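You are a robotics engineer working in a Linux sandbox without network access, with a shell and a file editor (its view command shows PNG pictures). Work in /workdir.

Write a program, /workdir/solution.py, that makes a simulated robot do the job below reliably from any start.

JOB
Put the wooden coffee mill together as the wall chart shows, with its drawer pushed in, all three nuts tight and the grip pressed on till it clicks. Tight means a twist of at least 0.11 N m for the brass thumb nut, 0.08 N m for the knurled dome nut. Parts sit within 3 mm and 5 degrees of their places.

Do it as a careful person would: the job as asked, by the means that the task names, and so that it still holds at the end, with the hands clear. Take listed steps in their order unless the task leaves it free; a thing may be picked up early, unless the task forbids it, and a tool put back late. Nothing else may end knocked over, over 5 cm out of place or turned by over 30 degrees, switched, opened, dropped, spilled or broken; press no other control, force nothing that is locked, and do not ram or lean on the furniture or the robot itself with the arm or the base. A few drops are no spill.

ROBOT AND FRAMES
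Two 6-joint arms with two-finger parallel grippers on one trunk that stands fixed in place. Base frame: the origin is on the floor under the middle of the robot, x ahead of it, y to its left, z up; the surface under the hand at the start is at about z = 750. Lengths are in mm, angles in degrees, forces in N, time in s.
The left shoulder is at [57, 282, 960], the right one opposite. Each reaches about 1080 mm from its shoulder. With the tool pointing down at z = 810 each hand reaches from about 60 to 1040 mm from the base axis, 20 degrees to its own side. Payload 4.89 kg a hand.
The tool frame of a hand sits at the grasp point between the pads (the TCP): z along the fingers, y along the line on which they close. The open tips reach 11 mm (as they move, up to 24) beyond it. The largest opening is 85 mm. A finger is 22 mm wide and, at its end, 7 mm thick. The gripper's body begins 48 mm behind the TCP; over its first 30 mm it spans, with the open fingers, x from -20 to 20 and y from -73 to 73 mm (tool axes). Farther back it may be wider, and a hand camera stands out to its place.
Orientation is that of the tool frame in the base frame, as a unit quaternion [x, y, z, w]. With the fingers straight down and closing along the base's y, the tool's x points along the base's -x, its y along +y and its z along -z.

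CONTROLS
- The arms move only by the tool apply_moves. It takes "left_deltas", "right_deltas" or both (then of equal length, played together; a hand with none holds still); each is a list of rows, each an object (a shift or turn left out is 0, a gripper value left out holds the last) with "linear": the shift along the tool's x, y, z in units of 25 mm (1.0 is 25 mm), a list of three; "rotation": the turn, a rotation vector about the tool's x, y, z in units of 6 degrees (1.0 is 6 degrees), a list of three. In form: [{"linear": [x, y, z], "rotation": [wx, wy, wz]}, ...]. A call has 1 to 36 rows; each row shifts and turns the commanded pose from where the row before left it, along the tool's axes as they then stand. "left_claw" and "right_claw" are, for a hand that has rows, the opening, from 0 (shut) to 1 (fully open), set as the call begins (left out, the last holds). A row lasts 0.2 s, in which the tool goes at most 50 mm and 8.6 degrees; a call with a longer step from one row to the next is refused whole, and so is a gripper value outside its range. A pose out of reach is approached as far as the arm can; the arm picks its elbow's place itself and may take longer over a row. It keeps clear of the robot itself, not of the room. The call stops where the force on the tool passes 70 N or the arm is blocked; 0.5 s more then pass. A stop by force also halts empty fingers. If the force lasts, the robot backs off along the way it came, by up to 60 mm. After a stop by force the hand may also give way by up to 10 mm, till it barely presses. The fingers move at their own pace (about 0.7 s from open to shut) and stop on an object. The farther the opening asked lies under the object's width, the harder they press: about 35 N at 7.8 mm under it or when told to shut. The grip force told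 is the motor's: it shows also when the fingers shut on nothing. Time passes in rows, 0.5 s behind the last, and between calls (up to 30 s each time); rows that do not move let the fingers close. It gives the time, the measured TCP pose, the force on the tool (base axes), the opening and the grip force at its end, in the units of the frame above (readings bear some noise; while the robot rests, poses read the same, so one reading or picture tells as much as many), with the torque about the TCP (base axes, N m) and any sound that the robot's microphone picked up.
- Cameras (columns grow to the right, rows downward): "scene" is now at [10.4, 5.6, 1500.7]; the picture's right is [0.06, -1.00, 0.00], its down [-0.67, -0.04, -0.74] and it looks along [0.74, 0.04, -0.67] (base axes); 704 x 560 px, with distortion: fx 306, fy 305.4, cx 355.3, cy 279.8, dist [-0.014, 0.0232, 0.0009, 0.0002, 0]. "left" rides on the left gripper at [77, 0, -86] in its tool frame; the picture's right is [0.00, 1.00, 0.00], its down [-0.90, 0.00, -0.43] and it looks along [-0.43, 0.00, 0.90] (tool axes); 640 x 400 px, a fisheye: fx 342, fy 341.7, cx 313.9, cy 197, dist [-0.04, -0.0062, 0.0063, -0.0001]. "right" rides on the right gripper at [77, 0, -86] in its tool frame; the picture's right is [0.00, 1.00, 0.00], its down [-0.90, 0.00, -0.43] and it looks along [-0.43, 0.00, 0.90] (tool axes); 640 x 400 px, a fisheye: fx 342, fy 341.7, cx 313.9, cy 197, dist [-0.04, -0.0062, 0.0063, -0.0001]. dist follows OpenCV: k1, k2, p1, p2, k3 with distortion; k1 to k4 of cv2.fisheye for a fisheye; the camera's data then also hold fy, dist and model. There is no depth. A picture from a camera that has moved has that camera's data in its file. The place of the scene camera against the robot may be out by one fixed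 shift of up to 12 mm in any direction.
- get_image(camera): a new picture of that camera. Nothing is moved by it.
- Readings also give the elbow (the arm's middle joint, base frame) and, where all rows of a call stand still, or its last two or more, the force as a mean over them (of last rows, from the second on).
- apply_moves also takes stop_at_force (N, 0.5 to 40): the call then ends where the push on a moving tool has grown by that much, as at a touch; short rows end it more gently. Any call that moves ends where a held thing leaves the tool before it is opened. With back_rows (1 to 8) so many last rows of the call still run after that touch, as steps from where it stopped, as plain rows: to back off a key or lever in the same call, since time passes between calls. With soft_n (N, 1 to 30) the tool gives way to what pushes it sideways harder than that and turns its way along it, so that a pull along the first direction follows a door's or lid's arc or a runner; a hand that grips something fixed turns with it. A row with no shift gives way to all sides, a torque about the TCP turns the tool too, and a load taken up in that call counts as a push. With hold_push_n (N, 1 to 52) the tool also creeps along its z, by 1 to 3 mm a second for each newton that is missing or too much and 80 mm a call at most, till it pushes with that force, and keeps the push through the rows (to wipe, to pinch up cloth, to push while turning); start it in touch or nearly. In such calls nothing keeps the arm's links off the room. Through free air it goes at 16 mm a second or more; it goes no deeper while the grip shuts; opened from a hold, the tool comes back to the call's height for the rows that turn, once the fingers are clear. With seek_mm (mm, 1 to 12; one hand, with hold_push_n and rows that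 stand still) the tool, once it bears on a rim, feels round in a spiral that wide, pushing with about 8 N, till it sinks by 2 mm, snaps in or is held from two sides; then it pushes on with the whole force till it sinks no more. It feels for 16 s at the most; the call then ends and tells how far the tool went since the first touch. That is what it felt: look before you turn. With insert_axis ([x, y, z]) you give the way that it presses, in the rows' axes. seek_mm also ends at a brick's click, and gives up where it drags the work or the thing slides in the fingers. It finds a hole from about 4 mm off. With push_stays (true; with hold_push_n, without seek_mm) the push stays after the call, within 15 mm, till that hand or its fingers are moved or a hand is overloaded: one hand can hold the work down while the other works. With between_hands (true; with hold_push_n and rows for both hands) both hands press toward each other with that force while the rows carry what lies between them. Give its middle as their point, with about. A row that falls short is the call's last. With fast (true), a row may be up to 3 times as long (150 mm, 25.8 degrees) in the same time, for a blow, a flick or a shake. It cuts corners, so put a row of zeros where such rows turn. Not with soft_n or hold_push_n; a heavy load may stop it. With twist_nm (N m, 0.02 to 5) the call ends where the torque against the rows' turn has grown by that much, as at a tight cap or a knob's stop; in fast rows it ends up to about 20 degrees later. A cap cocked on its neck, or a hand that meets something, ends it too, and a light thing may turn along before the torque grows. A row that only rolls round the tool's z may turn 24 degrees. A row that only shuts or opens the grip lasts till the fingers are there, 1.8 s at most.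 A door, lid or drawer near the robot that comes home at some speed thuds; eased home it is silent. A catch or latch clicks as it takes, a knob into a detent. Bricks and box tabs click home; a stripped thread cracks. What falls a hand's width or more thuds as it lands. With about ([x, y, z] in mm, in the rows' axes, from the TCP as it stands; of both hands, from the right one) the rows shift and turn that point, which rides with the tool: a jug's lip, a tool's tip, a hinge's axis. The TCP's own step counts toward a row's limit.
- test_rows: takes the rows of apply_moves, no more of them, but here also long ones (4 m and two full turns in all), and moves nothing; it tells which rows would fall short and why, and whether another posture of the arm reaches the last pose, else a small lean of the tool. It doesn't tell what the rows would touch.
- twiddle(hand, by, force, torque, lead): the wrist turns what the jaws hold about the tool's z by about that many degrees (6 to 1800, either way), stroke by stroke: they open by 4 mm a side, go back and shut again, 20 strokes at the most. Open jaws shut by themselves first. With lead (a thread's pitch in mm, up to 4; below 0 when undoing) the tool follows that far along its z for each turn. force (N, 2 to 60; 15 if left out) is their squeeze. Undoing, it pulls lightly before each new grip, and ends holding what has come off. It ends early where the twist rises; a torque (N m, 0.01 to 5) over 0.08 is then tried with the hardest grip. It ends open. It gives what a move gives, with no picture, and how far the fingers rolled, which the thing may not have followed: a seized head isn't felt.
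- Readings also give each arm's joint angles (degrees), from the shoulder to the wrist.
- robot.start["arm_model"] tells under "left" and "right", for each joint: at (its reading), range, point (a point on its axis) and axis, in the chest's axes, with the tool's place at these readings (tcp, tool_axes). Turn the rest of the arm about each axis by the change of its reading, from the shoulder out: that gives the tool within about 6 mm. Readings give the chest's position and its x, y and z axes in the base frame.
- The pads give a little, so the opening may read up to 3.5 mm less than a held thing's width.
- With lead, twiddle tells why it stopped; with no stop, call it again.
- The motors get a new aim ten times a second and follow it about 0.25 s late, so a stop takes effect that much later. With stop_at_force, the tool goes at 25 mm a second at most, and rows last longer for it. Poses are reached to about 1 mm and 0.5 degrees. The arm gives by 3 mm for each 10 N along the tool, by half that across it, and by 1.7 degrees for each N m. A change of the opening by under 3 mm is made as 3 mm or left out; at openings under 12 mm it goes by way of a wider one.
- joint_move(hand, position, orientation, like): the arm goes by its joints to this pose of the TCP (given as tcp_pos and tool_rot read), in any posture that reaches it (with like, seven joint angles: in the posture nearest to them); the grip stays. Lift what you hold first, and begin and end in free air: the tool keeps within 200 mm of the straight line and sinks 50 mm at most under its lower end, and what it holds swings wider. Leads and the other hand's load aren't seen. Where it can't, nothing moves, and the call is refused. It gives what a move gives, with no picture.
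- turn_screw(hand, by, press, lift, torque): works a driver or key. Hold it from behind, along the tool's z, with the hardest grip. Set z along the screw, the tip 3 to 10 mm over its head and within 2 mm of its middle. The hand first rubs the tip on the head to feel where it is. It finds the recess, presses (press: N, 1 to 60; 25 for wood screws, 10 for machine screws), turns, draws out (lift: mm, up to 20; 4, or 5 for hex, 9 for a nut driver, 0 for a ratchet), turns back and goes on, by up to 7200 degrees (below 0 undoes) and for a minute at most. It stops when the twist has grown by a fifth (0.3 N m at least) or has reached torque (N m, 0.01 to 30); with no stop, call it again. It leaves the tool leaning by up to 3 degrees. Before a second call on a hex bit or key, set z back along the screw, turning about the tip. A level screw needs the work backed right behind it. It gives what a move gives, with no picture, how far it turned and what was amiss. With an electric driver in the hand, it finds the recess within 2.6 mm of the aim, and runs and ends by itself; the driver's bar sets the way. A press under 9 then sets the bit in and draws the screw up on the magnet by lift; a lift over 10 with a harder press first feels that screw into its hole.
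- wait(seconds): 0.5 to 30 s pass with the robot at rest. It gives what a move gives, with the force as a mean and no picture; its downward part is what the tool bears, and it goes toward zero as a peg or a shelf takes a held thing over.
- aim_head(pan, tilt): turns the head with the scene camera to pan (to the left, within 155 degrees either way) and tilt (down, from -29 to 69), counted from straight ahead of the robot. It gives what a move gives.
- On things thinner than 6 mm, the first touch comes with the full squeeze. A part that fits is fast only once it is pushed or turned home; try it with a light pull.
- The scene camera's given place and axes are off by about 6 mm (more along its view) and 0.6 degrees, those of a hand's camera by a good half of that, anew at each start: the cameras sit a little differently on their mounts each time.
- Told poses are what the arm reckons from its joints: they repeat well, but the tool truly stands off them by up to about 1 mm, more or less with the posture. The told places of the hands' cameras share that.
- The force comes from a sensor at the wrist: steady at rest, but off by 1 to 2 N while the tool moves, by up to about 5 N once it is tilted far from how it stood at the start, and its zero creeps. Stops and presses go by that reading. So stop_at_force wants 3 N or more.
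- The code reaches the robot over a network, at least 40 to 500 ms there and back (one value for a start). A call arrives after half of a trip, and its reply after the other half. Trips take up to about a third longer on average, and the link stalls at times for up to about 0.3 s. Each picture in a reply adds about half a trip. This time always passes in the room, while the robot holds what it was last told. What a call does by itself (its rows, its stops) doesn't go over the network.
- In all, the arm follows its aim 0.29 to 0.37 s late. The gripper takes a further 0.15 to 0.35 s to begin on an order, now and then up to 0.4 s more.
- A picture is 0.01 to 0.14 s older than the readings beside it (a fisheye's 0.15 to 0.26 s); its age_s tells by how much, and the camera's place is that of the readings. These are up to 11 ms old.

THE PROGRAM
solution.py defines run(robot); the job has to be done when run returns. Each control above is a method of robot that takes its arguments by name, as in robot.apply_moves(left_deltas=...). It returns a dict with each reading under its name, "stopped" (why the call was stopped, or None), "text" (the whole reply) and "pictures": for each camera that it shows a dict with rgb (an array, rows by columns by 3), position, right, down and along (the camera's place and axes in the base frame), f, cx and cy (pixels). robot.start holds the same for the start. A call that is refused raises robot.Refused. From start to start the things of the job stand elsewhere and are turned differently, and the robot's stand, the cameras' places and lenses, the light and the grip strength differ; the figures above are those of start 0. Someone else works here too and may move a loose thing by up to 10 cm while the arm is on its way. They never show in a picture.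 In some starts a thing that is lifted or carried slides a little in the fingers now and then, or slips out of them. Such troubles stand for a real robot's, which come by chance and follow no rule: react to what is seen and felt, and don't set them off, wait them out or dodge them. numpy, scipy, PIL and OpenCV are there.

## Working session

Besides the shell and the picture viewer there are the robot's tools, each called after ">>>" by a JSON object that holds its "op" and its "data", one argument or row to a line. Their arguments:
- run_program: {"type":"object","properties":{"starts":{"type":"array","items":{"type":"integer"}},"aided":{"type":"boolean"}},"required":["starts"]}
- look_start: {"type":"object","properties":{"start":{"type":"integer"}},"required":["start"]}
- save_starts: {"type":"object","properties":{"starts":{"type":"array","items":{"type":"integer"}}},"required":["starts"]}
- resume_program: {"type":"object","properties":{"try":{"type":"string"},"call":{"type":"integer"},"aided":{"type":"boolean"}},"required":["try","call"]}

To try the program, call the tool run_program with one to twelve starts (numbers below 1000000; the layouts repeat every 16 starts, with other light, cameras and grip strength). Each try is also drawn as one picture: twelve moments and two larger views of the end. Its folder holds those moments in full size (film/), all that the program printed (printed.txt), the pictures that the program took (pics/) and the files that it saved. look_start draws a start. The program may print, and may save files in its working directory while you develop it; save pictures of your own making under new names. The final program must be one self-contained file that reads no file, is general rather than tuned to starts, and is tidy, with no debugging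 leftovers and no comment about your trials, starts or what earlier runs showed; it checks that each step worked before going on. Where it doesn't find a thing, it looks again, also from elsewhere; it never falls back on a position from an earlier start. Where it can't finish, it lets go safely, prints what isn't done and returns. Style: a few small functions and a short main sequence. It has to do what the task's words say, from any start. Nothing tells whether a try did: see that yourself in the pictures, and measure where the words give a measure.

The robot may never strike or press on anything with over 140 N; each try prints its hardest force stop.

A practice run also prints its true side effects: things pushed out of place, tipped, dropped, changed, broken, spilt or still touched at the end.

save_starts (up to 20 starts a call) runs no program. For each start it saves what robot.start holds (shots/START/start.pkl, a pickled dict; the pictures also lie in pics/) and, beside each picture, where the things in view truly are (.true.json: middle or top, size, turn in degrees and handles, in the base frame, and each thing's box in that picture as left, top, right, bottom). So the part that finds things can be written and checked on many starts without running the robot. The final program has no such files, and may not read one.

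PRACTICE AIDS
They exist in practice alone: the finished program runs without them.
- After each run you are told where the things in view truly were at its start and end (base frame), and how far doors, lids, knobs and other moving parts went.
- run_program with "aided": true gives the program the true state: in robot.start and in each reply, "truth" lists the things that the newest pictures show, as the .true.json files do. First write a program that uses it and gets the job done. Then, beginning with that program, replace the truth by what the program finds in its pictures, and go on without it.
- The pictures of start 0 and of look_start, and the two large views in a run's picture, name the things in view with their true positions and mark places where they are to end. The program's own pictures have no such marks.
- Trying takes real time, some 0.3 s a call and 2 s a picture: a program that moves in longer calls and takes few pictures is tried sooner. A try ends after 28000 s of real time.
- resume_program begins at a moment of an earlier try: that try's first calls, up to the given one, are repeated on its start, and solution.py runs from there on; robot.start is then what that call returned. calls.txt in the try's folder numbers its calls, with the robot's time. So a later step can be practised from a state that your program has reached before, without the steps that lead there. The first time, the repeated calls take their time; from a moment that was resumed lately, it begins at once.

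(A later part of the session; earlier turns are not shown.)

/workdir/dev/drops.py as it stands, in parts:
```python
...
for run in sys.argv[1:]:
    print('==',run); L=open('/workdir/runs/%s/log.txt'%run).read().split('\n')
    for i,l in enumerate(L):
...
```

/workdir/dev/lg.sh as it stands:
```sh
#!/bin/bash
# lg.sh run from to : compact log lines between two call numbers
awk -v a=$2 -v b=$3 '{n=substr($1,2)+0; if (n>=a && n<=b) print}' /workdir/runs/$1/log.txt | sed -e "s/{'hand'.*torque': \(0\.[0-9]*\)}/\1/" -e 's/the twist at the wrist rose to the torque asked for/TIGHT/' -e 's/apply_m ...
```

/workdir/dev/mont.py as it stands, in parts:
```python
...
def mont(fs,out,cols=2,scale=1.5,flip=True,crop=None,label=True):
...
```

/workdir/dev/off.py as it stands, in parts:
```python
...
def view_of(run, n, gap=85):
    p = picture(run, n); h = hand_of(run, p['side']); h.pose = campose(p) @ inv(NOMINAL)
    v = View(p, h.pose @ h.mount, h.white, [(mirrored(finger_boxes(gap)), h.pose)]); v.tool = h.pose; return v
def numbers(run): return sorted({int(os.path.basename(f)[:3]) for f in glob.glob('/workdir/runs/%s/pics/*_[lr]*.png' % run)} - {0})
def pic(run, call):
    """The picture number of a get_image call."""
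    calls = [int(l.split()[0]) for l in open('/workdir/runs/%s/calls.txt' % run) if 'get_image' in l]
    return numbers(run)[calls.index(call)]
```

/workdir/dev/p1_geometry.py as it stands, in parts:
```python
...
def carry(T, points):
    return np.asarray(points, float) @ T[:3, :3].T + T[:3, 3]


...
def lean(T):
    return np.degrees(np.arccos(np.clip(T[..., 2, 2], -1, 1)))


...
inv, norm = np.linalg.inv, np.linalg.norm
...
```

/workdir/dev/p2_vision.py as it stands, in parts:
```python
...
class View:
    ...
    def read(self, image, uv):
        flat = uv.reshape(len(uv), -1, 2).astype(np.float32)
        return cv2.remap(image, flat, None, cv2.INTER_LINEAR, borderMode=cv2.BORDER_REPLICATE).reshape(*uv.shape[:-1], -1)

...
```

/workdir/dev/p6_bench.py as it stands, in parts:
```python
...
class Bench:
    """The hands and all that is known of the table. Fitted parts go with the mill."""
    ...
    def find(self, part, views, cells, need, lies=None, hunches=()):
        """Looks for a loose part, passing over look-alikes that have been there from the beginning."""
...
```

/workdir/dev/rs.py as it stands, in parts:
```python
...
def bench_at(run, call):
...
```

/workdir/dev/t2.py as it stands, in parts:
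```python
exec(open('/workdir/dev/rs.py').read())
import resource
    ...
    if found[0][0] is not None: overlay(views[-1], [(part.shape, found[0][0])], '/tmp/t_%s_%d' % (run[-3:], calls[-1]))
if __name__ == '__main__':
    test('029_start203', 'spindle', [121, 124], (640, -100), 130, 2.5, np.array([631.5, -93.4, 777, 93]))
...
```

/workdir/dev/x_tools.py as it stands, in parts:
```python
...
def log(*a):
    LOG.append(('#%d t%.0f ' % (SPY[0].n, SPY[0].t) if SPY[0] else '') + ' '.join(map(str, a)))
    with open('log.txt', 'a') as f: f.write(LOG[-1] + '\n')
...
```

```bash
cd /workdir/runs; ls 030*/f[0-9]*.pkl | wc -l; ls 030*/f[0-9]*.pkl | sed 's/.*_//' | sort | uniq -c | sort -rn | head -20; cd ../dev; ./lg.sh 030_start209 208 300 200 | head -30; ./lg.sh 030_start213 841 1000 220 | head -60
```

```text
352
    113 11025.pkl
     81 121.pkl
     41 54670.pkl
     30 19859.pkl
     14 54612.pkl
      7 54743.pkl
      7 54647.pkl
      7 10985.pkl
      6 19917.pkl
      5 19786.pkl
      4 8649.pkl
      2 8721.pkl
      2 5700.pkl
      2 3780.pkl
      2 11017.pkl
      2 10993.pkl
      2 10209.pkl
      1 9985.pkl
      1 9885.pkl
      1 9529.pkl
#208 t530 {'right_claw': 0.21176470588235294} [773. -91.8 997.6] F [2.1 0.3 1. ] | heard: thud
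#208 t530 DROP spindle row 8 of 14 [773. -91.8 997.6]
#209 t532 MISHAP the spindle slipped out of the fingers | last fit 0.35
#217 t546 find spindle False need 0.4 [0.4, 0.39, 0.39, 0.39] [ 841.6 -157. 754. ][0. 0. 0.] ERR [-0.3 -2. 44.5] (true z746.0 yaw -104.0 tilt 92)
#234 t597 find spindle True need 0.25 [0.43, 0.42, 0.4, 0.36] [742.1 -79.3 764.4][ 68.4 74.1 -64.4] ERR [-95.2 16.4 -8.4] lean 94 (true z746.0 yaw -104.0 tilt 92)
#234 t597 plan spindle right inf
#234 t597 plan spindle right inf
#234 t597 plan spindle left inf
#234 t597 MISHAP there is no way to take the spindle | last fit 0.47
#240 t640 find spindle False need 0.4 [0.33, 0.29, 0.28, 0.27] [ 918.5 -109.6 772.8][ 138.6 2.2 -113.1] ERR [18.2 43.6 -8.2] lean 102 (true z746.0 yaw -104.0 tilt 92)
#255 t683 find spindle True need 0.25 [0.36, 0.36, 0.35, 0.35] [ 933.8 -307.7 775.7][-133.2 11.5 110.6] ERR [ 34.2 -142.5 -4.3] lean 101 (true z746.0 yaw -104.0 tilt 92)
#255 t683 plan spindle right 26.7 [ 860. -295. 781.] y-10 t41 tips [ 1.8 0. 60.5]
#258 t718 find spindle False need 0.25 [0.23, 0.2, 0.17, 0.17] [ 938.4 -308.8 773.6][-130.8 11.9 112.5] ERR [ 38.6 -143. -4.4] lean 99 (true z746.0 yaw -104.0 tilt 92)
#258 t718 MISHAP the spindle is not where it was | last fit 0.30
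#266 t735 find spindle False need 0.4 [0.3, 0.29, 0.29, 0.29] [ 741. -119.8 770.4][ 66.9 77.2 -60.8] ERR [-92.5 -23.4 -4.3] lean 95 (true z746.0 yaw -104.0 tilt 92)
#279 t768 find spindle True need 0.25 [0.36, 0.36, 0.36, 0.35] [ 784.3 -142.1 770.1][ 7.7 95. -7. ] ERR [ 0.8 3.4 -4.4] lean 95 (true z746.0 yaw -104.0 tilt 92)
#279 t768 plan spindle right inf [ 834. -150. 786.] y-9 t40 tips [-2.8 0. 65.7]
#279 t768 plan spindle right 25.4 [ 833. -155. 785.] y-11 t40 tips [-2.7 -0.7 65.7]
#282 t802 find spindle False need 0.25 [0.16, 0.15, 0.15, 0.15] [851.4 -83.9 772.3][ 72.1 76.2 -63.4] ERR [12.7 12.2 -4.2] lean 97 (true z746.0 yaw -104.0 tilt 92)
#282 t802 MISHAP the spindle is not where it was | last fit 0.69
#291 t822 find spindle False need 0.4 [0.32, 0.32, 0.32, 0.32] [ 784.6 -143.5 770.3][ 8.7 95. -7.9] ERR [ 0.9 0.8 -4.2] lean 95 (true z746.0 yaw -104.0 tilt 92)
#841 t2112 {'right_claw': 0.20588235294117646} [ 771.1 -111.4 885.1] F [0.5 0.3 0. ] | heard: thud
#841 t2112 DROP crank row 5 of 17 [ 771.1 -111.4 885.1]
#842 t2114 MISHAP the crank slipped out of the fingers | last fit 0.55
#851 t2132 find crank True need 0.4 [0.54, 0.53, 0.53, 0.49] [ 743.3 -121.4 767.4][-170.4 47.3 -9.6] 
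#851 t2132 plan crank right inf [ 777. -143. 784.] y-31 t-40 tips [24.3 0. 3.8]
#851 t2132 plan crank right inf [ 777. -143. 784.] y-31 t-40 tips [24.3 0. 3.8]
#851 t2132 plan crank left inf
#851 t2132 MISHAP there is no way to take the crank | last fit 0.62
#857 t2155 find crank True need 0.4 [0.51, 0.5, 0.46, 0.46] [ 743.8 -123.5 772. ][-163.2 45.3 1. ] 
#857 t2155 plan crank right inf [ 779. -147. 783.] y-31 t-49 tips [24.3 -0. 3.8]
#857 t2155 plan crank right inf [ 779. -147. 783.] y-31 t-49 tips [24.3 -0. 3.8]
#857 t2155 plan crank left inf
#857 t2155 MISHAP there is no way to take the crank | last fit 0.72
#865 t2180 find crank True need 0.4 [0.49, 0.49, 0.48, 0.48] [ 743.5 -124. 771.7][-160.4 44.3 -0.4] 
#865 t2180 plan crank right inf [ 778. -148. 782.] y-31 t-48 tips [24.3 0. 3.8]
#865 t2180 plan crank right inf [ 778. -148. 782.] y-31 t-48 tips [24.3 0. 3.8]
#865 t2180 plan crank left inf
#865 t2180 MISHAP there is no way to take the crank | last fit 0.55
#872 t2202 find crank True need 0.4 [0.49, 0.49, 0.49, 0.43] [ 743.7 -123.8 771.6][-165. 45.4 1.2] 
#872 t2202 plan crank right inf [ 779. -147. 783.] y-31 t-48 tips [24.3 -0. 3.8]
#872 t2202 plan crank right inf [ 779. -147. 783.] y-31 t-48 tips [24.3 -0. 3.8]
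#872 t2202 plan crank left inf
#872 t2202 MISHAP there is no way to take the crank | last fit 0.55
#879 t2225 find crank True need 0.4 [0.49, 0.45, 0.43, 0.39] [ 743. -123.8 769.5][-164.9 44. -4.5] 
#879 t2225 plan crank right inf [ 778. -146. 783.] y-30 t-44 tips [24.3 0. 3.8]
#879 t2225 plan crank right inf [ 778. -146. 783.] y-30 t-44 tips [24.3 0. 3.8]
#879 t2225 plan crank left inf
#879 t2225 MISHAP there is no way to take the crank | last fit 0.68
#887 t2249 find crank True need 0.4 [0.49, 0.48, 0.45, 0.44] [ 743.9 -123.9 771.6][-159.8 44.5 -0.5] 
#887 t2249 plan crank right inf [ 775. -147. 786.] y-32 t-49 tips [20. 0. -0.4]
#887 t2249 plan crank right inf [ 775. -147. 786.] y-32 t-49 tips [20. 0. -0.4]
#887 t2249 plan crank left inf
#887 t2249 MISHAP there is no way to take the crank | last fit 0.54
#894 t2271 find crank True need 0.4 [0.5, 0.5, 0.5, 0.49] [ 743.9 -123.9 771.3][-161.9 44.5 -0.9] 
#894 t2271 plan crank right inf [ 779. -148. 782.] y-31 t-48 tips [24.3 0. 3.8]
#894 t2271 plan crank right inf [ 779. -148. 782.] y-31 t-48 tips [24.3 0. 3.8]
#894 t2271 plan crank left inf
#894 t2271 MISHAP there is no way to take the crank | last fit 0.58
#894 t2271 MISHAP giving up on the crank | last fit 0.58
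#894 t2271 FAILED crank
#894 t2271 STEP fake dome nut wall 4233
#894 t2271 plan dome nut right 5.1 [ 727. -172. 781.] y0 t0 tips [6. 0. 3.]
#898 t2284 find dome nut True need 0.25 [0.54, 0.47, 0.47, 0.34] [ 721.1 -170.9 754. ][0. 0. 0.] 
#898 t2284 plan dome nut right 4.8 [ 727. -171. 781.] y0 t0 tips [6. 0. 3.]
#904 t2297 {'right_claw': 0.32235294117647056} [689. -22.3 971.1] F [ 0.4 0.7 -0.3] | heard: thud
#904 t2297 DROP dome nut row 10 of 13 [689. -22.3 971.1]
#905 t2299 MISHAP the dome nut slipped out of the fingers | last fit 0.42
#912 t2309 mill True 0.68 moved [-0.4 -1.3] [684.6 -28.5 750. ][0. 0. 0.8] 
#912 t2309 seated dome nut False False 0.17 [0.3 0.1 2.1][ 0.1 -0.4 -0. ] 
#918 t2322 find dome nut True need 0.4 [0.48, 0.36, 0.34, 0.33] [623.7 -91.1 750. ][0. 0. 0.] 
#918 t2322 plan dome nut right 10.1 [615. -99. 777.] y45 t15 tips [-4. -4. 3.9]
#923 t2340 find dome nut False need 0.25 [0.15, 0.13, 0.12, 0.11] [ 640.5 -103. 760.9][-120.5 16.2 118. ] 
#923 t2340 MISHAP the dome nut is not where it was | last fit 0.39
#932 t2357 find dome nut False need 0.4 [0.31, 0.29, 0.29, 0.27] [624.6 -6. 760.6][-126. 2. 126.7] 
#946 t2388 find dome nut True need 0.25 [0.33, 0.32, 0.3, 0.28] [ 582. -234.2 767.6][-95.9 44.8 130.2] 
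#946 t2388 plan dome nut right 23.4 [ 575. -217. 790.] y-26 t31 tips [-4.4 -1. 2.3]
#949 t2422 find dome nut True need 0.25 [0.44, 0.43, 0.41, 0.4] [ 577.7 -235.5 760.3][ 124.5 2.5 -127.7] 
#949 t2422 plan dome nut right inf
#949 t2422 plan dome nut right inf
#949 t2422 plan dome nut left inf
```

```bash
cd /workdir/dev; cat mont.py; ls ../runs/030_start209 | grep -i spindle | tr '\n' ' '; ls ../runs/030_start213 | grep -E "o(8[4-9]|9[0-4])" | tr '\n' ' '
```

```text
import cv2,sys,numpy as np
def mont(fs,out,cols=2,scale=1.5,flip=True,crop=None,label=True):
    ims=[]
    for f in fs:
        im=cv2.imread(f) if isinstance(f,str) else f
        if flip: im=im[::-1,::-1].copy()
        if crop: im=im[crop[1]:crop[3],crop[0]:crop[2]]
        im=cv2.resize(im,None,fx=scale,fy=scale,interpolation=cv2.INTER_CUBIC)
        if label and isinstance(f,str): cv2.putText(im,f.split('/')[-1][:-4],(5,18),0,0.6,(0,255,255),2)
        ims.append(im)
    h=max(i.shape[0] for i in ims); w=max(i.shape[1] for i in ims)
    ims=[cv2.copyMakeBorder(i,0,h-i.shape[0],0,w-i.shape[1],0) for i in ims]
    while len(ims)%cols: ims.append(np.zeros_like(ims[0]))
    cv2.imwrite(out,np.vstack([np.hstack(ims[i:i+cols]) for i in range(0,len(ims),cols)]))
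o202_find_spindle.jpg o217_far_spindle.jpg o234_far_spindle.jpg o240_far_spindle.jpg o255_far_spindle.jpg o258_find_spindle.jpg o266_far_spindle.jpg o279_far_spindle.jpg o282_find_spindle.jpg o291_far_spindle.jpg o305_far_spindle.jpg o308_find_spindle.jpg o317_far_spindle.jpg o331_far_spindle.jpg o334_find_spindle.jpg o342_far_spindle.jpg o357_far_spindle.jpg o362_find_spindle.jpg o370_far_spindle.jpg o851_far_crank.jpg o857_far_crank.jpg o865_far_crank.jpg o872_far_crank.jpg o879_far_crank.jpg o887_far_crank.jpg o894_far_crank.jpg o898_find_dome_nut.jpg o912_mill.jpg o918_far_dome_nut.jpg o923_find_dome_nut.jpg o932_far_dome_nut.jpg o946_far_dome_nut.jpg o949_find_dome_nut.jpg 
```

```bash
cd /workdir/dev; python3 -c "
from mont import *
a='/workdir/runs/030_start209/'; b='/workdir/runs/030_start213/'
mont([a+'o217_far_spindle.jpg',a+'o282_find_spindle.jpg',b+'o851_far_crank.jpg',b+'o918_far_dome_nut.jpg'],'/tmp/m.png',2,.7)"
```

```text
(no output)
```

View /tmp/m.png

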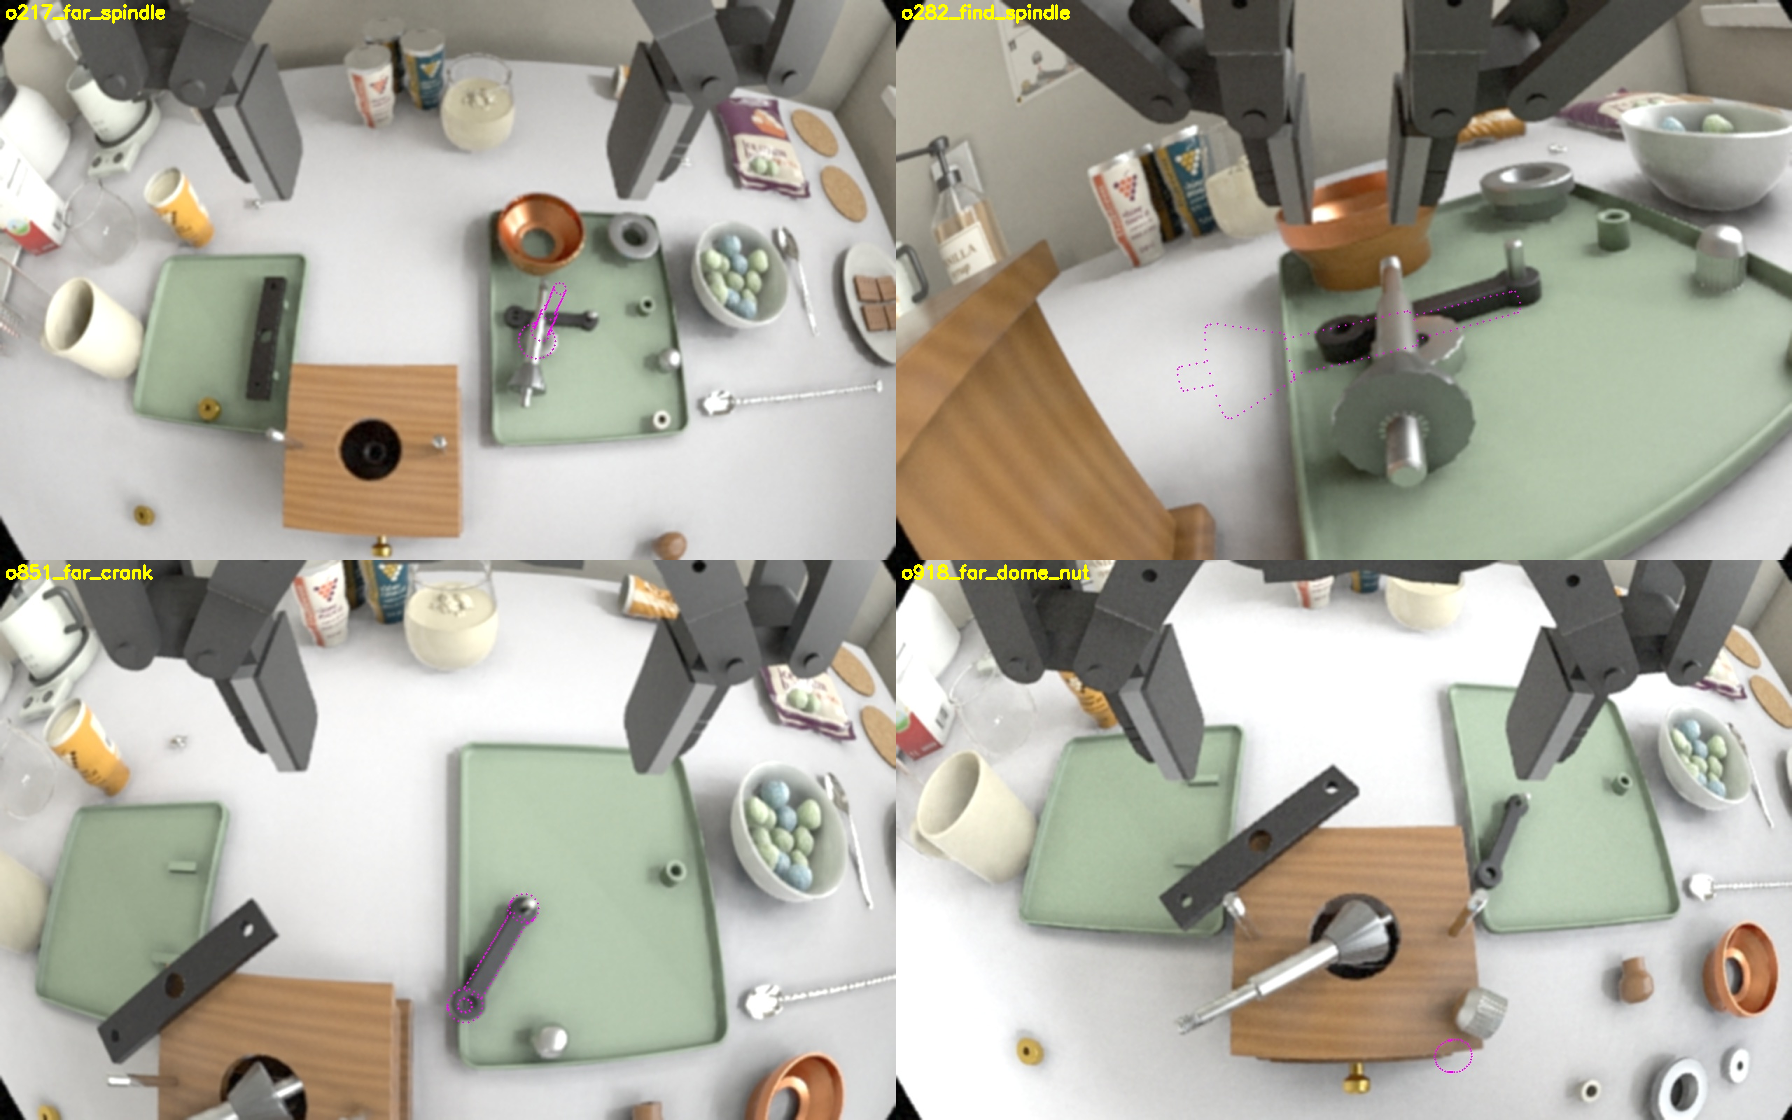

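```bash
cd /workdir/dev; cat > replay.py <<'E'
"""replay.py out pattern... : runs the saved astray searches again with the present code."""
exec(open('/workdir/dev/rs.py').read())
import multiprocessing
def load(f):
    run = f.split('/')[-2]; n = int(os.path.basename(f)[1:].split('_')[0]); S = pickle.load(open(f, 'rb')); b = bench_at(run, n)
    b.mill.pose = S['mill']
    for p, (pose, fitted) in zip(b.parts, S['parts']): p.pose, p.fitted = pose, fitted
    part = [p for p in b.parts if p.name == S['name']][0]; part.astray = True
    return run, n, S, b, part, [view_of(run, pic(run, c), g) for c, g in zip(S['views'], S['gaps'])]
def truth_of(S, b, part):
    ts = S['truth']
    if part.pitch == 1.:
        twin = [p for p in b.parts if p.pitch == 1. and p is not part][0]; T = twin.pose if twin.fitted is None else b.mill.pose @ twin.fitted
        if T is not None: ts = [t for t in ts if norm(carry(T, twin.shape.middle) - t['centre']) > 12]
    return ts[-1] if ts else None
def show(part, T, s, t):
    return '%.2f:%s/%.0f' % (s, 'None' if T is None else str((carry(T, part.shape.middle) - t['centre']).round().astype(int)).replace('  ', ' '), -1 if T is None else lean(T))
FOUND = []; _search = search
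def search(*a, **k): r = _search(*a, **k); FOUND.append(r); return r
def one(f):
    run, n, S, b, part, views = load(f); t = truth_of(S, b, part)
    if t is None: return None
    t0 = time.time(); FOUND.clear(); r = REPLAY(b, part, views, S)
    off = (np.array(t['centre']) - b.mill.pose[:3, 3]).round().astype(int)
    ok = r and norm(carry(part.pose, part.shape.middle) - t['centre']) < 6
    top = sorted([x for F in FOUND for x in F], key=lambda x: -x[1])
    return '%s %4d %-8s v%d %s true %s tilt %3d | %s | %.0fs' % (run[-3:], n, part.name.split()[-1] if part.pitch != 1 else 'thumb', len(views), 'ok  ' if ok else 'BAD ' if r else 'none', off, t['tilt'], ' '.join(show(part, T, s, t) for T, s in top[:3]), time.time() - t0)
def REPLAY(b, part, views, S):
    if 'find_near' in Bench.__dict__ and len(views) > 1: return b.find_near(part, views, (S['cells'].min(0) + S['cells'].max(0)) / 2)
    return b.find(part, views, S['cells'].astype(float), S['need'], hunches=S['hunches'])
def firsts():
    """The first near search after each drop."""
    out = []
    for d in sorted(glob.glob('/workdir/runs/030_*')):
        L = open(d + '/log.txt').read().split('\n'); fs = sorted(glob.glob(d + '/f[0-9]*.pkl'), key=lambda f: int(os.path.basename(f)[1:].split('_')[0]))
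        for l in L:
            if 'slipped' in l:
                n = int(l.split()[0][1:]); out += [f for f in fs if n < int(os.path.basename(f)[1:].split('_')[0]) < n + 25 and 1000 < int(f.split('_')[-1][:-4]) < 12000][:1]
    return sorted(set(out))
if __name__ == '__main__':
    cv2.setNumThreads(1)
    fs = firsts() if sys.argv[2] == 'firsts' else [f for p in sys.argv[2:] for f in sorted(glob.glob('/workdir/runs/030_start' + p))]
    with multiprocessing.Pool(2) as pool, open(sys.argv[1], 'w') as o:
        for r in pool.imap(one, fs):
            if r: print(r, file=o, flush=True)
E
export OMP_NUM_THREADS=1 OPENBLAS_NUM_THREADS=1; time python3 replay.py /tmp/r0.txt firsts; cat /tmp/r0.txt
```

```text
108   78 drawer   v3 ok   true [-121    6   19] tilt   0 | 0.58:[0 2 0]/0 0.58:[0 2 0]/0 0.58:[0 2 0]/0 | 21s
109  152 bridge   v3 ok   true [107 115  15] tilt   0 | 0.63:[-1 0 -1]/9 0.63:[-1 0 -1]/9 0.63:[-1 0 -1]/9 | 7smultiprocessing.pool.RemoteTraceback: 
"""
Traceback (most recent call last):
  File "/workdir/dev/replay.py", line 21, in one
    run, n, S, b, part, views = load(f); t = truth_of(S, b, part)
                                ~~~~^^^
  File "/workdir/dev/replay.py", line 9, in load
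    return run, n, S, b, part, [view_of(run, pic(run, c), g) for c, g in zip(S['views'], S['gaps'])]
                                             ~~~^^^^^^^^
  File "<string>", line 23, in pic
FileNotFoundError: [Errno 2] No such file or directory: '/workdir/runs/030_start208/calls.txt'
"""

The above exception was the direct cause of the following exception:

Traceback (most recent call last):
  File "/workdir/dev/replay.py", line 44, in <module>
    for r in pool.imap(one, fs):
             ~~~~~~~~~^^^^^^^^^
FileNotFoundError: [Errno 2] No such file or directory: '/workdir/runs/030_start208/calls.txt'

real	0m23.134s
user	0m44.701s
sys	0m0.671s
```

```bash
cd /workdir/runs; for r in 030_start208 030_start209 030_start212; do ls $r | grep -v -E "^(o|f|s)[0-9]" | tr '\n' ' '; ls $r/pics | wc -l; done; cd ../dev; sed -i "s|    for d in sorted(glob.glob('/workdir/runs/030_\*')):|    for d in [os.path.dirname(f) for f in sorted(glob.glob('/workdir/runs/03*/calls.txt'))]:|" replay.py; export OMP_NUM_THREADS=1 OPENBLAS_NUM_THREADS=1; time python3 replay.py /tmp/r0.txt firsts; cat /tmp/r0.txt
```

```text
log.txt pics printed.txt solution.py 172
log.txt pics printed.txt solution.py 208
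calls.txt film film.png log.txt pics printed.txt solution.py 210
108   78 drawer   v3 ok   true [-121    6   19] tilt   0 | 0.58:[0 2 0]/0 0.58:[0 2 0]/0 0.58:[0 2 0]/0 | 20s
109  152 bridge   v3 ok   true [107 115  15] tilt   0 | 0.63:[-1 0 -1]/9 0.63:[-1 0 -1]/9 0.63:[-1 0 -1]/9 | 7s
210   62 drawer   v3 ok   true [-80 160  19] tilt   0 | 0.58:[1 0 0]/0 0.58:[1 0 0]/0 0.58:[1 0 0]/0 | 19smultiprocessing.pool.RemoteTraceback: 
"""
Traceback (most recent call last):
  File "/workdir/dev/replay.py", line 21, in one
    run, n, S, b, part, views = load(f); t = truth_of(S, b, part)
                                ~~~~^^^
  File "/workdir/dev/replay.py", line 9, in load
    return run, n, S, b, part, [view_of(run, pic(run, c), g) for c, g in zip(S['views'], S['gaps'])]
                                             ~~~^^^^^^^^
  File "<string>", line 24, in pic
IndexError: list index out of range
"""

The above exception was the direct cause of the following exception:

Traceback (most recent call last):
  File "/workdir/dev/replay.py", line 44, in <module>
    for r in pool.imap(one, fs):
             ~~~~~~~~~^^^^^^^^^
IndexError: list index out of range

real	0m29.510s
user	0m57.711s
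sys	0m0.545s
```

```bash
cd /workdir/runs; for r in 030_start210 030_start211 030_start212 030_start213 030_start108; do echo $r $(grep -c get_image $r/calls.txt) $(ls $r/pics/*.png | wc -l) $(ls $r/pics/*.png | head -5 | xargs -n1 basename) ... $(ls $r/pics/*.png | tail -3 | xargs -n1 basename); done; head -20 030_start210/calls.txt; ls 030_start210/pics/*.png | xargs -n1 basename | tr '\n' ' ' | cut -c1-1500; ls 030_start210/s*.pkl | wc -l
```

```text
030_start210 313 316 000_left.png 000_right.png 000_scene.png 001_left.png 002_right.png ... 986_right.png 989_right.png 996_right.png
030_start211 304 307 000_left.png 000_right.png 000_scene.png 001_left.png 002_right.png ... 980_right.png 987_right.png 997_right.png
030_start212 102 105 000_left.png 000_right.png 000_scene.png 001_left.png 002_right.png ... 472_left.png 483_left.png 485_left.png
030_start213 326 329 000_left.png 000_right.png 000_scene.png 001_left.png 002_right.png ... 989_right.png 992_right.png 994_right.png
030_start108 41 44 000_left.png 000_right.png 000_scene.png 001_left.png 002_right.png ... 283_left.png 292_left.png 300_left.png
1 0.9 s get_image
2 1.8 s get_image
3 4.5 s apply_moves
4 7.3 s apply_moves
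5 7.8 s get_image
6 29.6 s apply_moves
7 32.2 s apply_moves
8 33.5 s apply_moves
9 34.1 s get_image
10 35.9 s apply_moves
11 37.9 s apply_moves
12 39.2 s apply_moves
13 39.9 s get_image
14 41.6 s apply_moves
15 44.6 s apply_moves
16 46.0 s apply_moves
17 49.0 s apply_moves
18 49.5 s get_image
19 51.2 s apply_moves
20 53.2 s apply_moves
000_left.png 000_right.png 000_scene.png 001_left.png 002_right.png 006_right.png 011_left.png 016_left.png 023_right.png 028_right.png 036_left.png 048_left.png 054_left.png 059_left.png 073_left.png 075_left.png 079_left.png 083_left.png 087_left.png 096_left.png 1003_right.png 1009_right.png 1011_right.png 1018_right.png 1022_right.png 1029_right.png 1031_right.png 1033_right.png 1036_right.png 1044_right.png 1046_right.png 1048_right.png 1051_right.png 1054_right.png 1056_right.png 1060_right.png 1066_right.png 1068_right.png 1071_right.png 1073_right.png 1075_right.png 1077_right.png 1079_right.png 1082_right.png 1084_right.png 1087_right.png 1089_right.png 1091_right.png 1095_right.png 1099_right.png 1101_right.png 1103_right.png 1106_right.png 1112_right.png 1119_right.png 111_left.png 1130_right.png 1132_right.png 1134_right.png 1137_right.png 1143_right.png 1151_right.png 1161_right.png 1163_right.png 1165_right.png 1169_right.png 1175_right.png 1182_right.png 1186_right.png 1192_right.png 1199_right.png 1203_right.png 1209_right.png 120_left.png 1216_right.png 1219_right.png 1221_right.png 1224_right.png 1228_right.png 1234_right.png 1241_right.png 1245_right.png 1251_right.png 1258_right.png 1262_right.png 1268_right.png 126_right.png 1275_right.png 1277_right.png 1279_right.png 1282_right.png 1288_right.png 1296_right.png 1302_right.png 1304_right.png 138_right.png 141_right.png 143_right.png 147_right.png 159_right.png 161_right.png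 164_right.png 168_right.png 17
13
```

```bash
cd /workdir/dev; sed -i "s|int(os.path.basename(f)\[:3\])|int(os.path.basename(f).split('_')[0])|" off.py; export OMP_NUM_THREADS=1 OPENBLAS_NUM_THREADS=1; time python3 replay.py /tmp/r0.txt firsts; cat /tmp/r0.txt
```

```text
108   78 drawer   v3 ok   true [-121    6   19] tilt   0 | 0.58:[0 2 0]/0 0.58:[0 2 0]/0 0.58:[0 2 0]/0 | 22s
109  152 bridge   v3 ok   true [107 115  15] tilt   0 | 0.63:[-1 0 -1]/9 0.63:[-1 0 -1]/9 0.63:[-1 0 -1]/9 | 7s
210   62 drawer   v3 ok   true [-80 160  19] tilt   0 | 0.58:[1 0 0]/0 0.58:[1 0 0]/0 0.58:[1 0 0]/0 | 21s
210 1067 grip     v3 ok   true [-102 -115   13] tilt  90 | 0.61:[0 0 0]/91 0.60:[0 0 0]/91 0.59:[0 0 0]/90 | 3s
210 1097 grip     v3 ok   true [-130 -140   16] tilt 180 | 0.51:[0 0 0]/180 0.51:[0 0 0]/180 0.51:[0 0 0]/180 | 3s
210  117 spindle  v3 ok   true [  67 -113   63] tilt   0 | 0.51:[-1 0 0]/0 0.51:[-1 0 0]/0 0.51:[-1 0 0]/0 | 17s
210  135 spindle  v3 ok   true [  64 -110   63] tilt   0 | 0.47:[-1 -1 0]/0 0.47:[-1 -1 0]/0 0.47:[-1 -1 0]/0 | 18s
210  171 ring     v3 ok   true [ 181 -199   14] tilt   0 | 0.66:[-2 0 0]/0 0.66:[-2 0 0]/0 0.63:[-1 0 -2]/3 | 16s
210  217 hopper   v3 none true [256 107  19] tilt   0 | 0.00:None/-1 | 0s
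210  276 bridge   v3 none true [37 41 90] tilt   0 | 0.28:[ 95 -116 -76]/27 0.28:[ 95 -118 -80]/26 0.27:[ 95 -119 -82]/26 | 8s
210  433 thumb    v3 ok   true [-78 188  10] tilt  90 | 0.51:[ 2 2 -1]/78 0.24:[ 4 -7 0]/100 0.00:None/-1 | 0s
210  501 thumb    v3 none true [  1  10 104] tilt  94 | 0.00:None/-1 | 0s
210  696 spacer   v3 none true [-11 -51  92] tilt   0 | 0.25:[ 27 -58 -84]/99 0.25:[ 74 -22 -84]/89 0.24:[ 74 -22 -84]/92 | 6s
210  829 wheel    v3 ok   true [  96 -102   13] tilt  18 | 0.61:[1 0 0]/18 0.61:[1 0 0]/18 0.49:[0 0 5]/94 | 8s
210  877 crank    v3 BAD  true [ 113 -122   20] tilt   6 | 0.55:[ 0  0 -11]/177 0.50:[ 0  0 -15]/175 0.50:[ 0 -2 -5]/0 | 6s
210  922 crank    v3 ok   true [ -32 -114   12] tilt   0 | 0.63:[-1 -1 -1]/0 0.62:[-1 -1 -1]/0 0.58:[ 0 -1 -1]/0 | 7s
211   72 drawer   v3 ok   true [115 206  23] tilt   0 | 0.56:[-1 1 0]/0 0.56:[-1 1 0]/0 0.56:[-1 1 0]/0 | 22s
211 1067 crank    v3 ok   true [ 122 -132   15] tilt   0 | 0.61:[ 1 -3 0]/0 0.60:[ 1 -4 -5]/3 0.54:[ 1 -2 0]/0 | 6s
211 1101 nut      v3 ok   true [  95 -219   15] tilt  87 | 0.57:[0 0 0]/86 0.57:[0 0 0]/86 0.53:[0 0 0]/89 | 6s
211 1147 grip     v3 ok   true [ -25 -108   16] tilt   0 | 0.67:[ 0 -1 -3]/3 0.66:[ 0 -2 0]/0 0.65:[ 0 -1 -3]/4 | 2s
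211  146 ring     v3 ok   true [ 213 -231   14] tilt   0 | 0.52:[ 0 -1 -2]/2 0.52:[ 0 -1 -2]/2 0.52:[ 0 -1 -2]/2 | 7s
211  461 hopper   v3 none true [ 36 -35 116] tilt  24 | 0.27:[ 59 -33 -81]/77 0.23:[ 54 -64 -77]/70 0.22:[ 45 -30 -81]/70 | 11s
211  638 bridge   v3 none true [-32  11  97] tilt 167 | 0.25:[ 29 59 -76]/10 0.22:[ 31 59 -86]/0 0.19:[ 78 69 -86]/0 | 7s
211  821 thumb    v3 ok   true [ 40 142  11] tilt   0 | 0.68:[0 0 0]/0 0.68:[0 0 0]/0 0.68:[0 0 0]/0 | 2s
211  854 thumb    v3 ok   true [ 43 116  14] tilt  60 | 0.64:[-1 1 0]/64 0.64:[-1 0 0]/64 0.64:[-1 0 0]/64 | 3s
211  902 spacer   v3 ok   true [ 109 -132   10] tilt 180 | 0.61:[-1 -3 1]/18 0.61:[-1 -3 1]/18 0.61:[-1 -3 2]/18 | 5s
211  937 spacer   v3 ok   true [-115 -157    7] tilt  90 | 0.68:[-2 0 1]/89 0.67:[-2 0 1]/89 0.67:[-2 0 1]/90 | 8s
211  999 wheel    v3 ok   true [  71 -101   13] tilt  18 | 0.55:[-1 -2 -5]/0 0.51:[-1 -2 -2]/8 0.50:[111 16  2]/98 | 6s
212   64 drawer   v3 ok   true [ 80 195  32] tilt   9 | 0.52:[-1 1 0]/9 0.52:[-1 1 0]/9 0.51:[0 0 1]/9 | 21s
212  165 ring     v3 ok   true [ 164 -171   27] tilt  58 | 0.67:[1 1 0]/58 0.67:[1 1 0]/58 0.67:[0 1 0]/58 | 13s
212  226 hopper   v3 none true [101 -29  19] tilt   0 | 0.43:[1 1 0]/0 0.43:[1 1 0]/0 0.43:[1 1 0]/0 | 7s
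212  277 bridge   v3 ok   true [109 119  15] tilt   0 | 0.56:[-1 1 0]/0 0.56:[-1 1 0]/0 0.55:[-1 1 0]/0 | 7s
212  295 bridge   v3 none true [41 46 90] tilt   0 | 0.27:[ 20 12 -79]/0 0.26:[-65 22 -57]/25 0.26:[ 90 -125 -82]/28 | 9s
213   60 drawer   v3 ok   true [-106  151   19] tilt   0 | 0.59:[0 0 0]/0 0.59:[0 0 0]/0 0.58:[0 0 0]/0 | 18s
213  134 ring     v3 ok   true [ 214 -232   14] tilt   0 | 0.54:[-1 0 0]/0 0.54:[-1 0 0]/0 0.54:[-1 0 0]/0 | 7s
213  453 hopper   v3 ok   true [ 202 -136   23] tilt   0 | 0.54:[-1 -1 0]/0 0.54:[-1 -1 0]/0 0.54:[-1 -1 0]/0 | 7s
213  491 bridge   v3 none true [48 46 90] tilt   0 | 0.35:[ -7  3 -58]/12 0.22:[ -3  6 -53]/22 0.21:[ 10 -16 -56]/21 | 7s
213  647 thumb    v3 none true [-200   88    7] tilt 180 | 0.00:None/-1 | 0s
213  739 thumb    v3 ok   true [ 39 163  11] tilt   0 | 0.67:[ 1 -1 0]/0 0.67:[1 0 0]/0 0.67:[1 0 0]/0 | 3s
213  774 spacer   v3 ok   true [ 43 -72   6] tilt 180 | 0.58:[ 0 -1 0]/0 0.58:[ 0 -1 0]/0 0.57:[ 0 -1 0]/0 | 6s
real	3m13.343s
user	6m17.806s
sys	0m1.363s
```

```bash
cd /workdir/runs; grep -h "seated" 030*/log.txt | grep -E "spindle|ring|hopper|bridge" | cut -c1-170 | sed 's/  */ /g' | head -50; for n in spindle "grinding ring" hopper bridge "thumb nut" spacer "setting wheel" crank "dome nut"; do echo "$n: $(grep -h "seated.*$n True" 025*/log.txt 026*/log.txt | sed -E 's/.*True (True|False) ([0-9.]+).*/\2/' | sort | tr '\n' ' ')"; done
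```

```text
#96 t206 seated spindle True True 0.65 [-0.2 -0.1 -0.5][ 0.3 -0.1 -0. ] ERR [ 1.1 -0.2 0.5] (true z804.0 yaw -90.0 tilt 0)
#116 t246 seated grinding ring True True 0.79 [-0.4 -0.2 -1. ][0.4 0.2 0. ] ERR [0.4 1. 0.5] (true z824.0 yaw -60.0 tilt 0)
#134 t281 seated hopper True True 0.72 [ 0.3 -0. 1.2][0.1 0.3 0. ] ERR [-0.9 -0.4 -0. ] (true z836.0 yaw -75.0 tilt 0)
#183 t379 seated bridge True True 0.70 [-0.1 -0.6 -1.2][ 0. -0.8 -0.2] ERR [ 0.3 1.3 -0. ] (true z874.0 yaw 90.0 tilt 0)
#95 t229 seated spindle True True 0.60 [0.5 0.3 5.9][-0.1 -0.7 -0. ] ERR [-1.4 -1.5 0.5] (true z804.0 yaw -89.0 tilt 0)
#113 t271 seated grinding ring True True 0.78 [ 0. -0.4 -1. ][-0.3 0.2 -0. ] ERR [-0.3 1.5 0.5] (true z824.0 yaw -60.0 tilt 0)
#131 t311 seated hopper True True 0.67 [ 0.4 -1. 0.7][-2.8 0.8 0. ] ERR [-2.2 0.7 -0. ] (true z836.0 yaw -60.0 tilt 0)
#161 t373 seated bridge True True 0.85 [ 0.3 0.6 -0.8][-0.4 -0.7 0. ] ERR [-0.1 -0.3 -0. ] (true z874.0 yaw -90.0 tilt 0)
#147 t339 seated spindle False False 0.40 [-1.5 -1.5 -0.8][-0.2 0.5 0. ] ERR [ 9.2 -1.8 16.5] (true z821.0 yaw -172.0 tilt 97)
#153 t433 seated spindle True True 0.67 [-0.8 0.8 -0.1][ 0.5 -0.1 0. ] ERR [1. 0.5 0.5] (true z804.0 yaw -89.0 tilt 0)
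#197 t549 seated grinding ring True True 0.79 [ 0.2 -0.2 -0.2][-0.3 -2.2 -0. ] ERR [0.3 0.3 0.5] (true z824.0 yaw 109.0 tilt 0)
#211 t579 seated hopper False False 0.30 [ 0.1 -0.8 6.1][-1.1 0.5 -0. ] ERR [-256.3 -107.1 86. ] (true z750.0 yaw 49.0 tilt 0)
#258 t689 seated hopper True True 0.80 [-0.6 0.9 0.9][0.7 0.4 0. ] ERR [ 0.2 -1.1 -0. ] (true z836.0 yaw -11.0 tilt 0)
#128 t278 seated spindle True True 0.43 [-1.8 2.6 -0.7][1.7 0.9 0. ] ERR [ 4.7 -12.7 16.5] (true z819.0 yaw -164.0 tilt 97)
#455 t1060 seated hopper False False 0.29 [-0.5 0.3 3. ][ 0.3 1.7 -0. ] ERR [-36.3 35.3 -11. ] (true z830.0 yaw -92.0 tilt 24)
#480 t1140 seated hopper False False 0.27 [-0.7 -0.5 -0.1][-0.5 1.5 -0. ] ERR [-36.7 36.4 -11. ] (true z830.0 yaw -92.0 tilt 24)
#504 t1214 seated hopper False False 0.28 [-0.4 -0.5 -0.4][-0.7 0.7 0. ] ERR [-36.4 35.5 -11. ] (true z830.0 yaw -92.0 tilt 24)
#526 t1290 seated hopper False False 0.27 [-0. -0.6 -0.1][-0.7 -0.3 -0. ] ERR [-36.1 35.6 -11. ] (true z830.0 yaw -92.0 tilt 24)
#549 t1340 seated hopper False False 0.28 [-0.6 -0.6 -0.1][-0.2 0.2 0. ] ERR [-36. 35.4 -11. ] (true z830.0 yaw -92.0 tilt 24)
#572 t1423 seated hopper False False 0.28 [-0.2 -0.2 -0.5][ 0.7 -0.2 0. ] ERR [-36.1 35.3 -11. ] (true z830.0 yaw -92.0 tilt 24)
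#596 t1501 seated hopper False False 0.31 [-0.8 -0.5 -0.9][0.1 1.5 0. ] ERR [-36. 35. -11.] (true z830.0 yaw -92.0 tilt 24)
#632 t1614 seated bridge False False 0.36 [ 1. -0. 12.9][ 0.6 0.3 -0.5] ERR [ 31.5 -10.7 31. ] (true z830.0 yaw 35.0 tilt 167)
#653 t1682 seated bridge False False 0.37 [0.6 0.1 6.6][ 0. -3.1 -1. ] ERR [ 31.7 -11.7 31. ] (true z830.0 yaw 35.0 tilt 167)
#677 t1758 seated bridge False False 0.34 [ 0.4 -0.5 10.6][ 0.7 -2.1 -0.6] ERR [ 31.8 -11.7 31. ] (true z830.0 yaw 35.0 tilt 167)
#703 t1834 seated bridge False False 0.34 [ 0.5 -0.2 8.4][ 0.3 -0.1 -0.1] ERR [ 31.3 -11.7 31. ] (true z830.0 yaw 35.0 tilt 167)
#726 t1906 seated bridge False False 0.27 [ 0.1 -0.1 9.5][ 0.2 -2.3 -0.1] ERR [ 31.6 -11.3 31. ] (true z830.0 yaw 35.0 tilt 167)
#752 t1985 seated bridge False False 0.31 [-0. -0.2 9.7][-0.1 -2.1 -0.4] ERR [ 31.4 -11.7 31. ] (true z830.0 yaw 35.0 tilt 167)
#781 t2073 seated bridge False False 0.34 [-0.3 0. -0.1][-2.4 0.7 -0.6] ERR [ 31.4 -10.3 31. ] (true z830.0 yaw 35.0 tilt 167)
#147 t329 seated spindle True True 0.62 [0.5 1.2 1.7][ 0.8 -0.9 -0. ] ERR [-1.1 0.3 0.5] (true z804.0 yaw -90.0 tilt 0)
#208 t451 seated grinding ring True True 0.71 [ 0.5 -0.7 -2.6][-3.5 0.6 0. ] ERR [-1.3 0.5 0.5] (true z824.0 yaw 90.0 tilt 0)
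#260 t558 seated hopper True True 0.56 [ 0.1 -1.3 -0.5][-3.3 2. 0. ] ERR [-1.1 -0.6 -0. ] (true z836.0 yaw -100.0 tilt 0)
#110 t240 seated spindle True False 0.37 [-1.5 -2. 11.7][-0.7 0.9 -0. ] ERR [ 23.3 -27.1 17.5] (true z808.0 yaw -138.0 tilt 73)
#112 t243 seated spindle True True 0.39 [0.4 1.3 0.6][ 0.4 -0.2 0. ] ERR [ 23.4 -27.1 17.5] (true z808.0 yaw -138.0 tilt 73)
spindle: 0.50 0.57 0.60 0.60 0.60 0.61 0.62 0.63 0.64 0.64 0.64 0.64 0.67 0.70 
grinding ring: 0.67 0.69 0.72 0.73 0.73 0.74 0.75 0.75 0.76 0.76 0.77 0.77 0.77 0.78 
hopper: 0.60 0.61 0.62 0.63 0.64 0.65 0.66 0.67 0.71 0.72 0.73 0.73 0.78 0.81 
bridge: 0.56 0.68 0.72 0.73 0.75 0.76 0.77 0.78 0.79 0.79 0.79 0.82 0.83 0.86 
thumb nut: 0.71 0.72 0.72 0.73 0.73 0.74 0.74 0.74 0.76 0.76 0.77 0.78 0.79 0.80 0.80 0.80 0.81 0.81 0.81 0.82 0.82 0.82 0.83 0.84 0.85 0.86 0.86 0.86 
spacer: 0.64 0.64 0.65 0.65 0.67 0.70 0.70 0.73 0.73 0.79 0.81 0.82 0.82 0.83 
setting wheel: 0.71 0.76 0.78 0.79 0.80 0.80 0.81 0.82 0.82 0.82 0.83 0.83 0.85 0.87 
crank: 0.35 0.37 0.40 0.43 0.43 0.43 0.44 0.45 0.46 0.46 0.47 0.47 0.49 0.56 
dome nut: 0.42 0.43 0.46 0.47 0.56 0.61 0.62 0.65 0.67 0.67 0.68 0.78 0.79 0.80 0.91 
```

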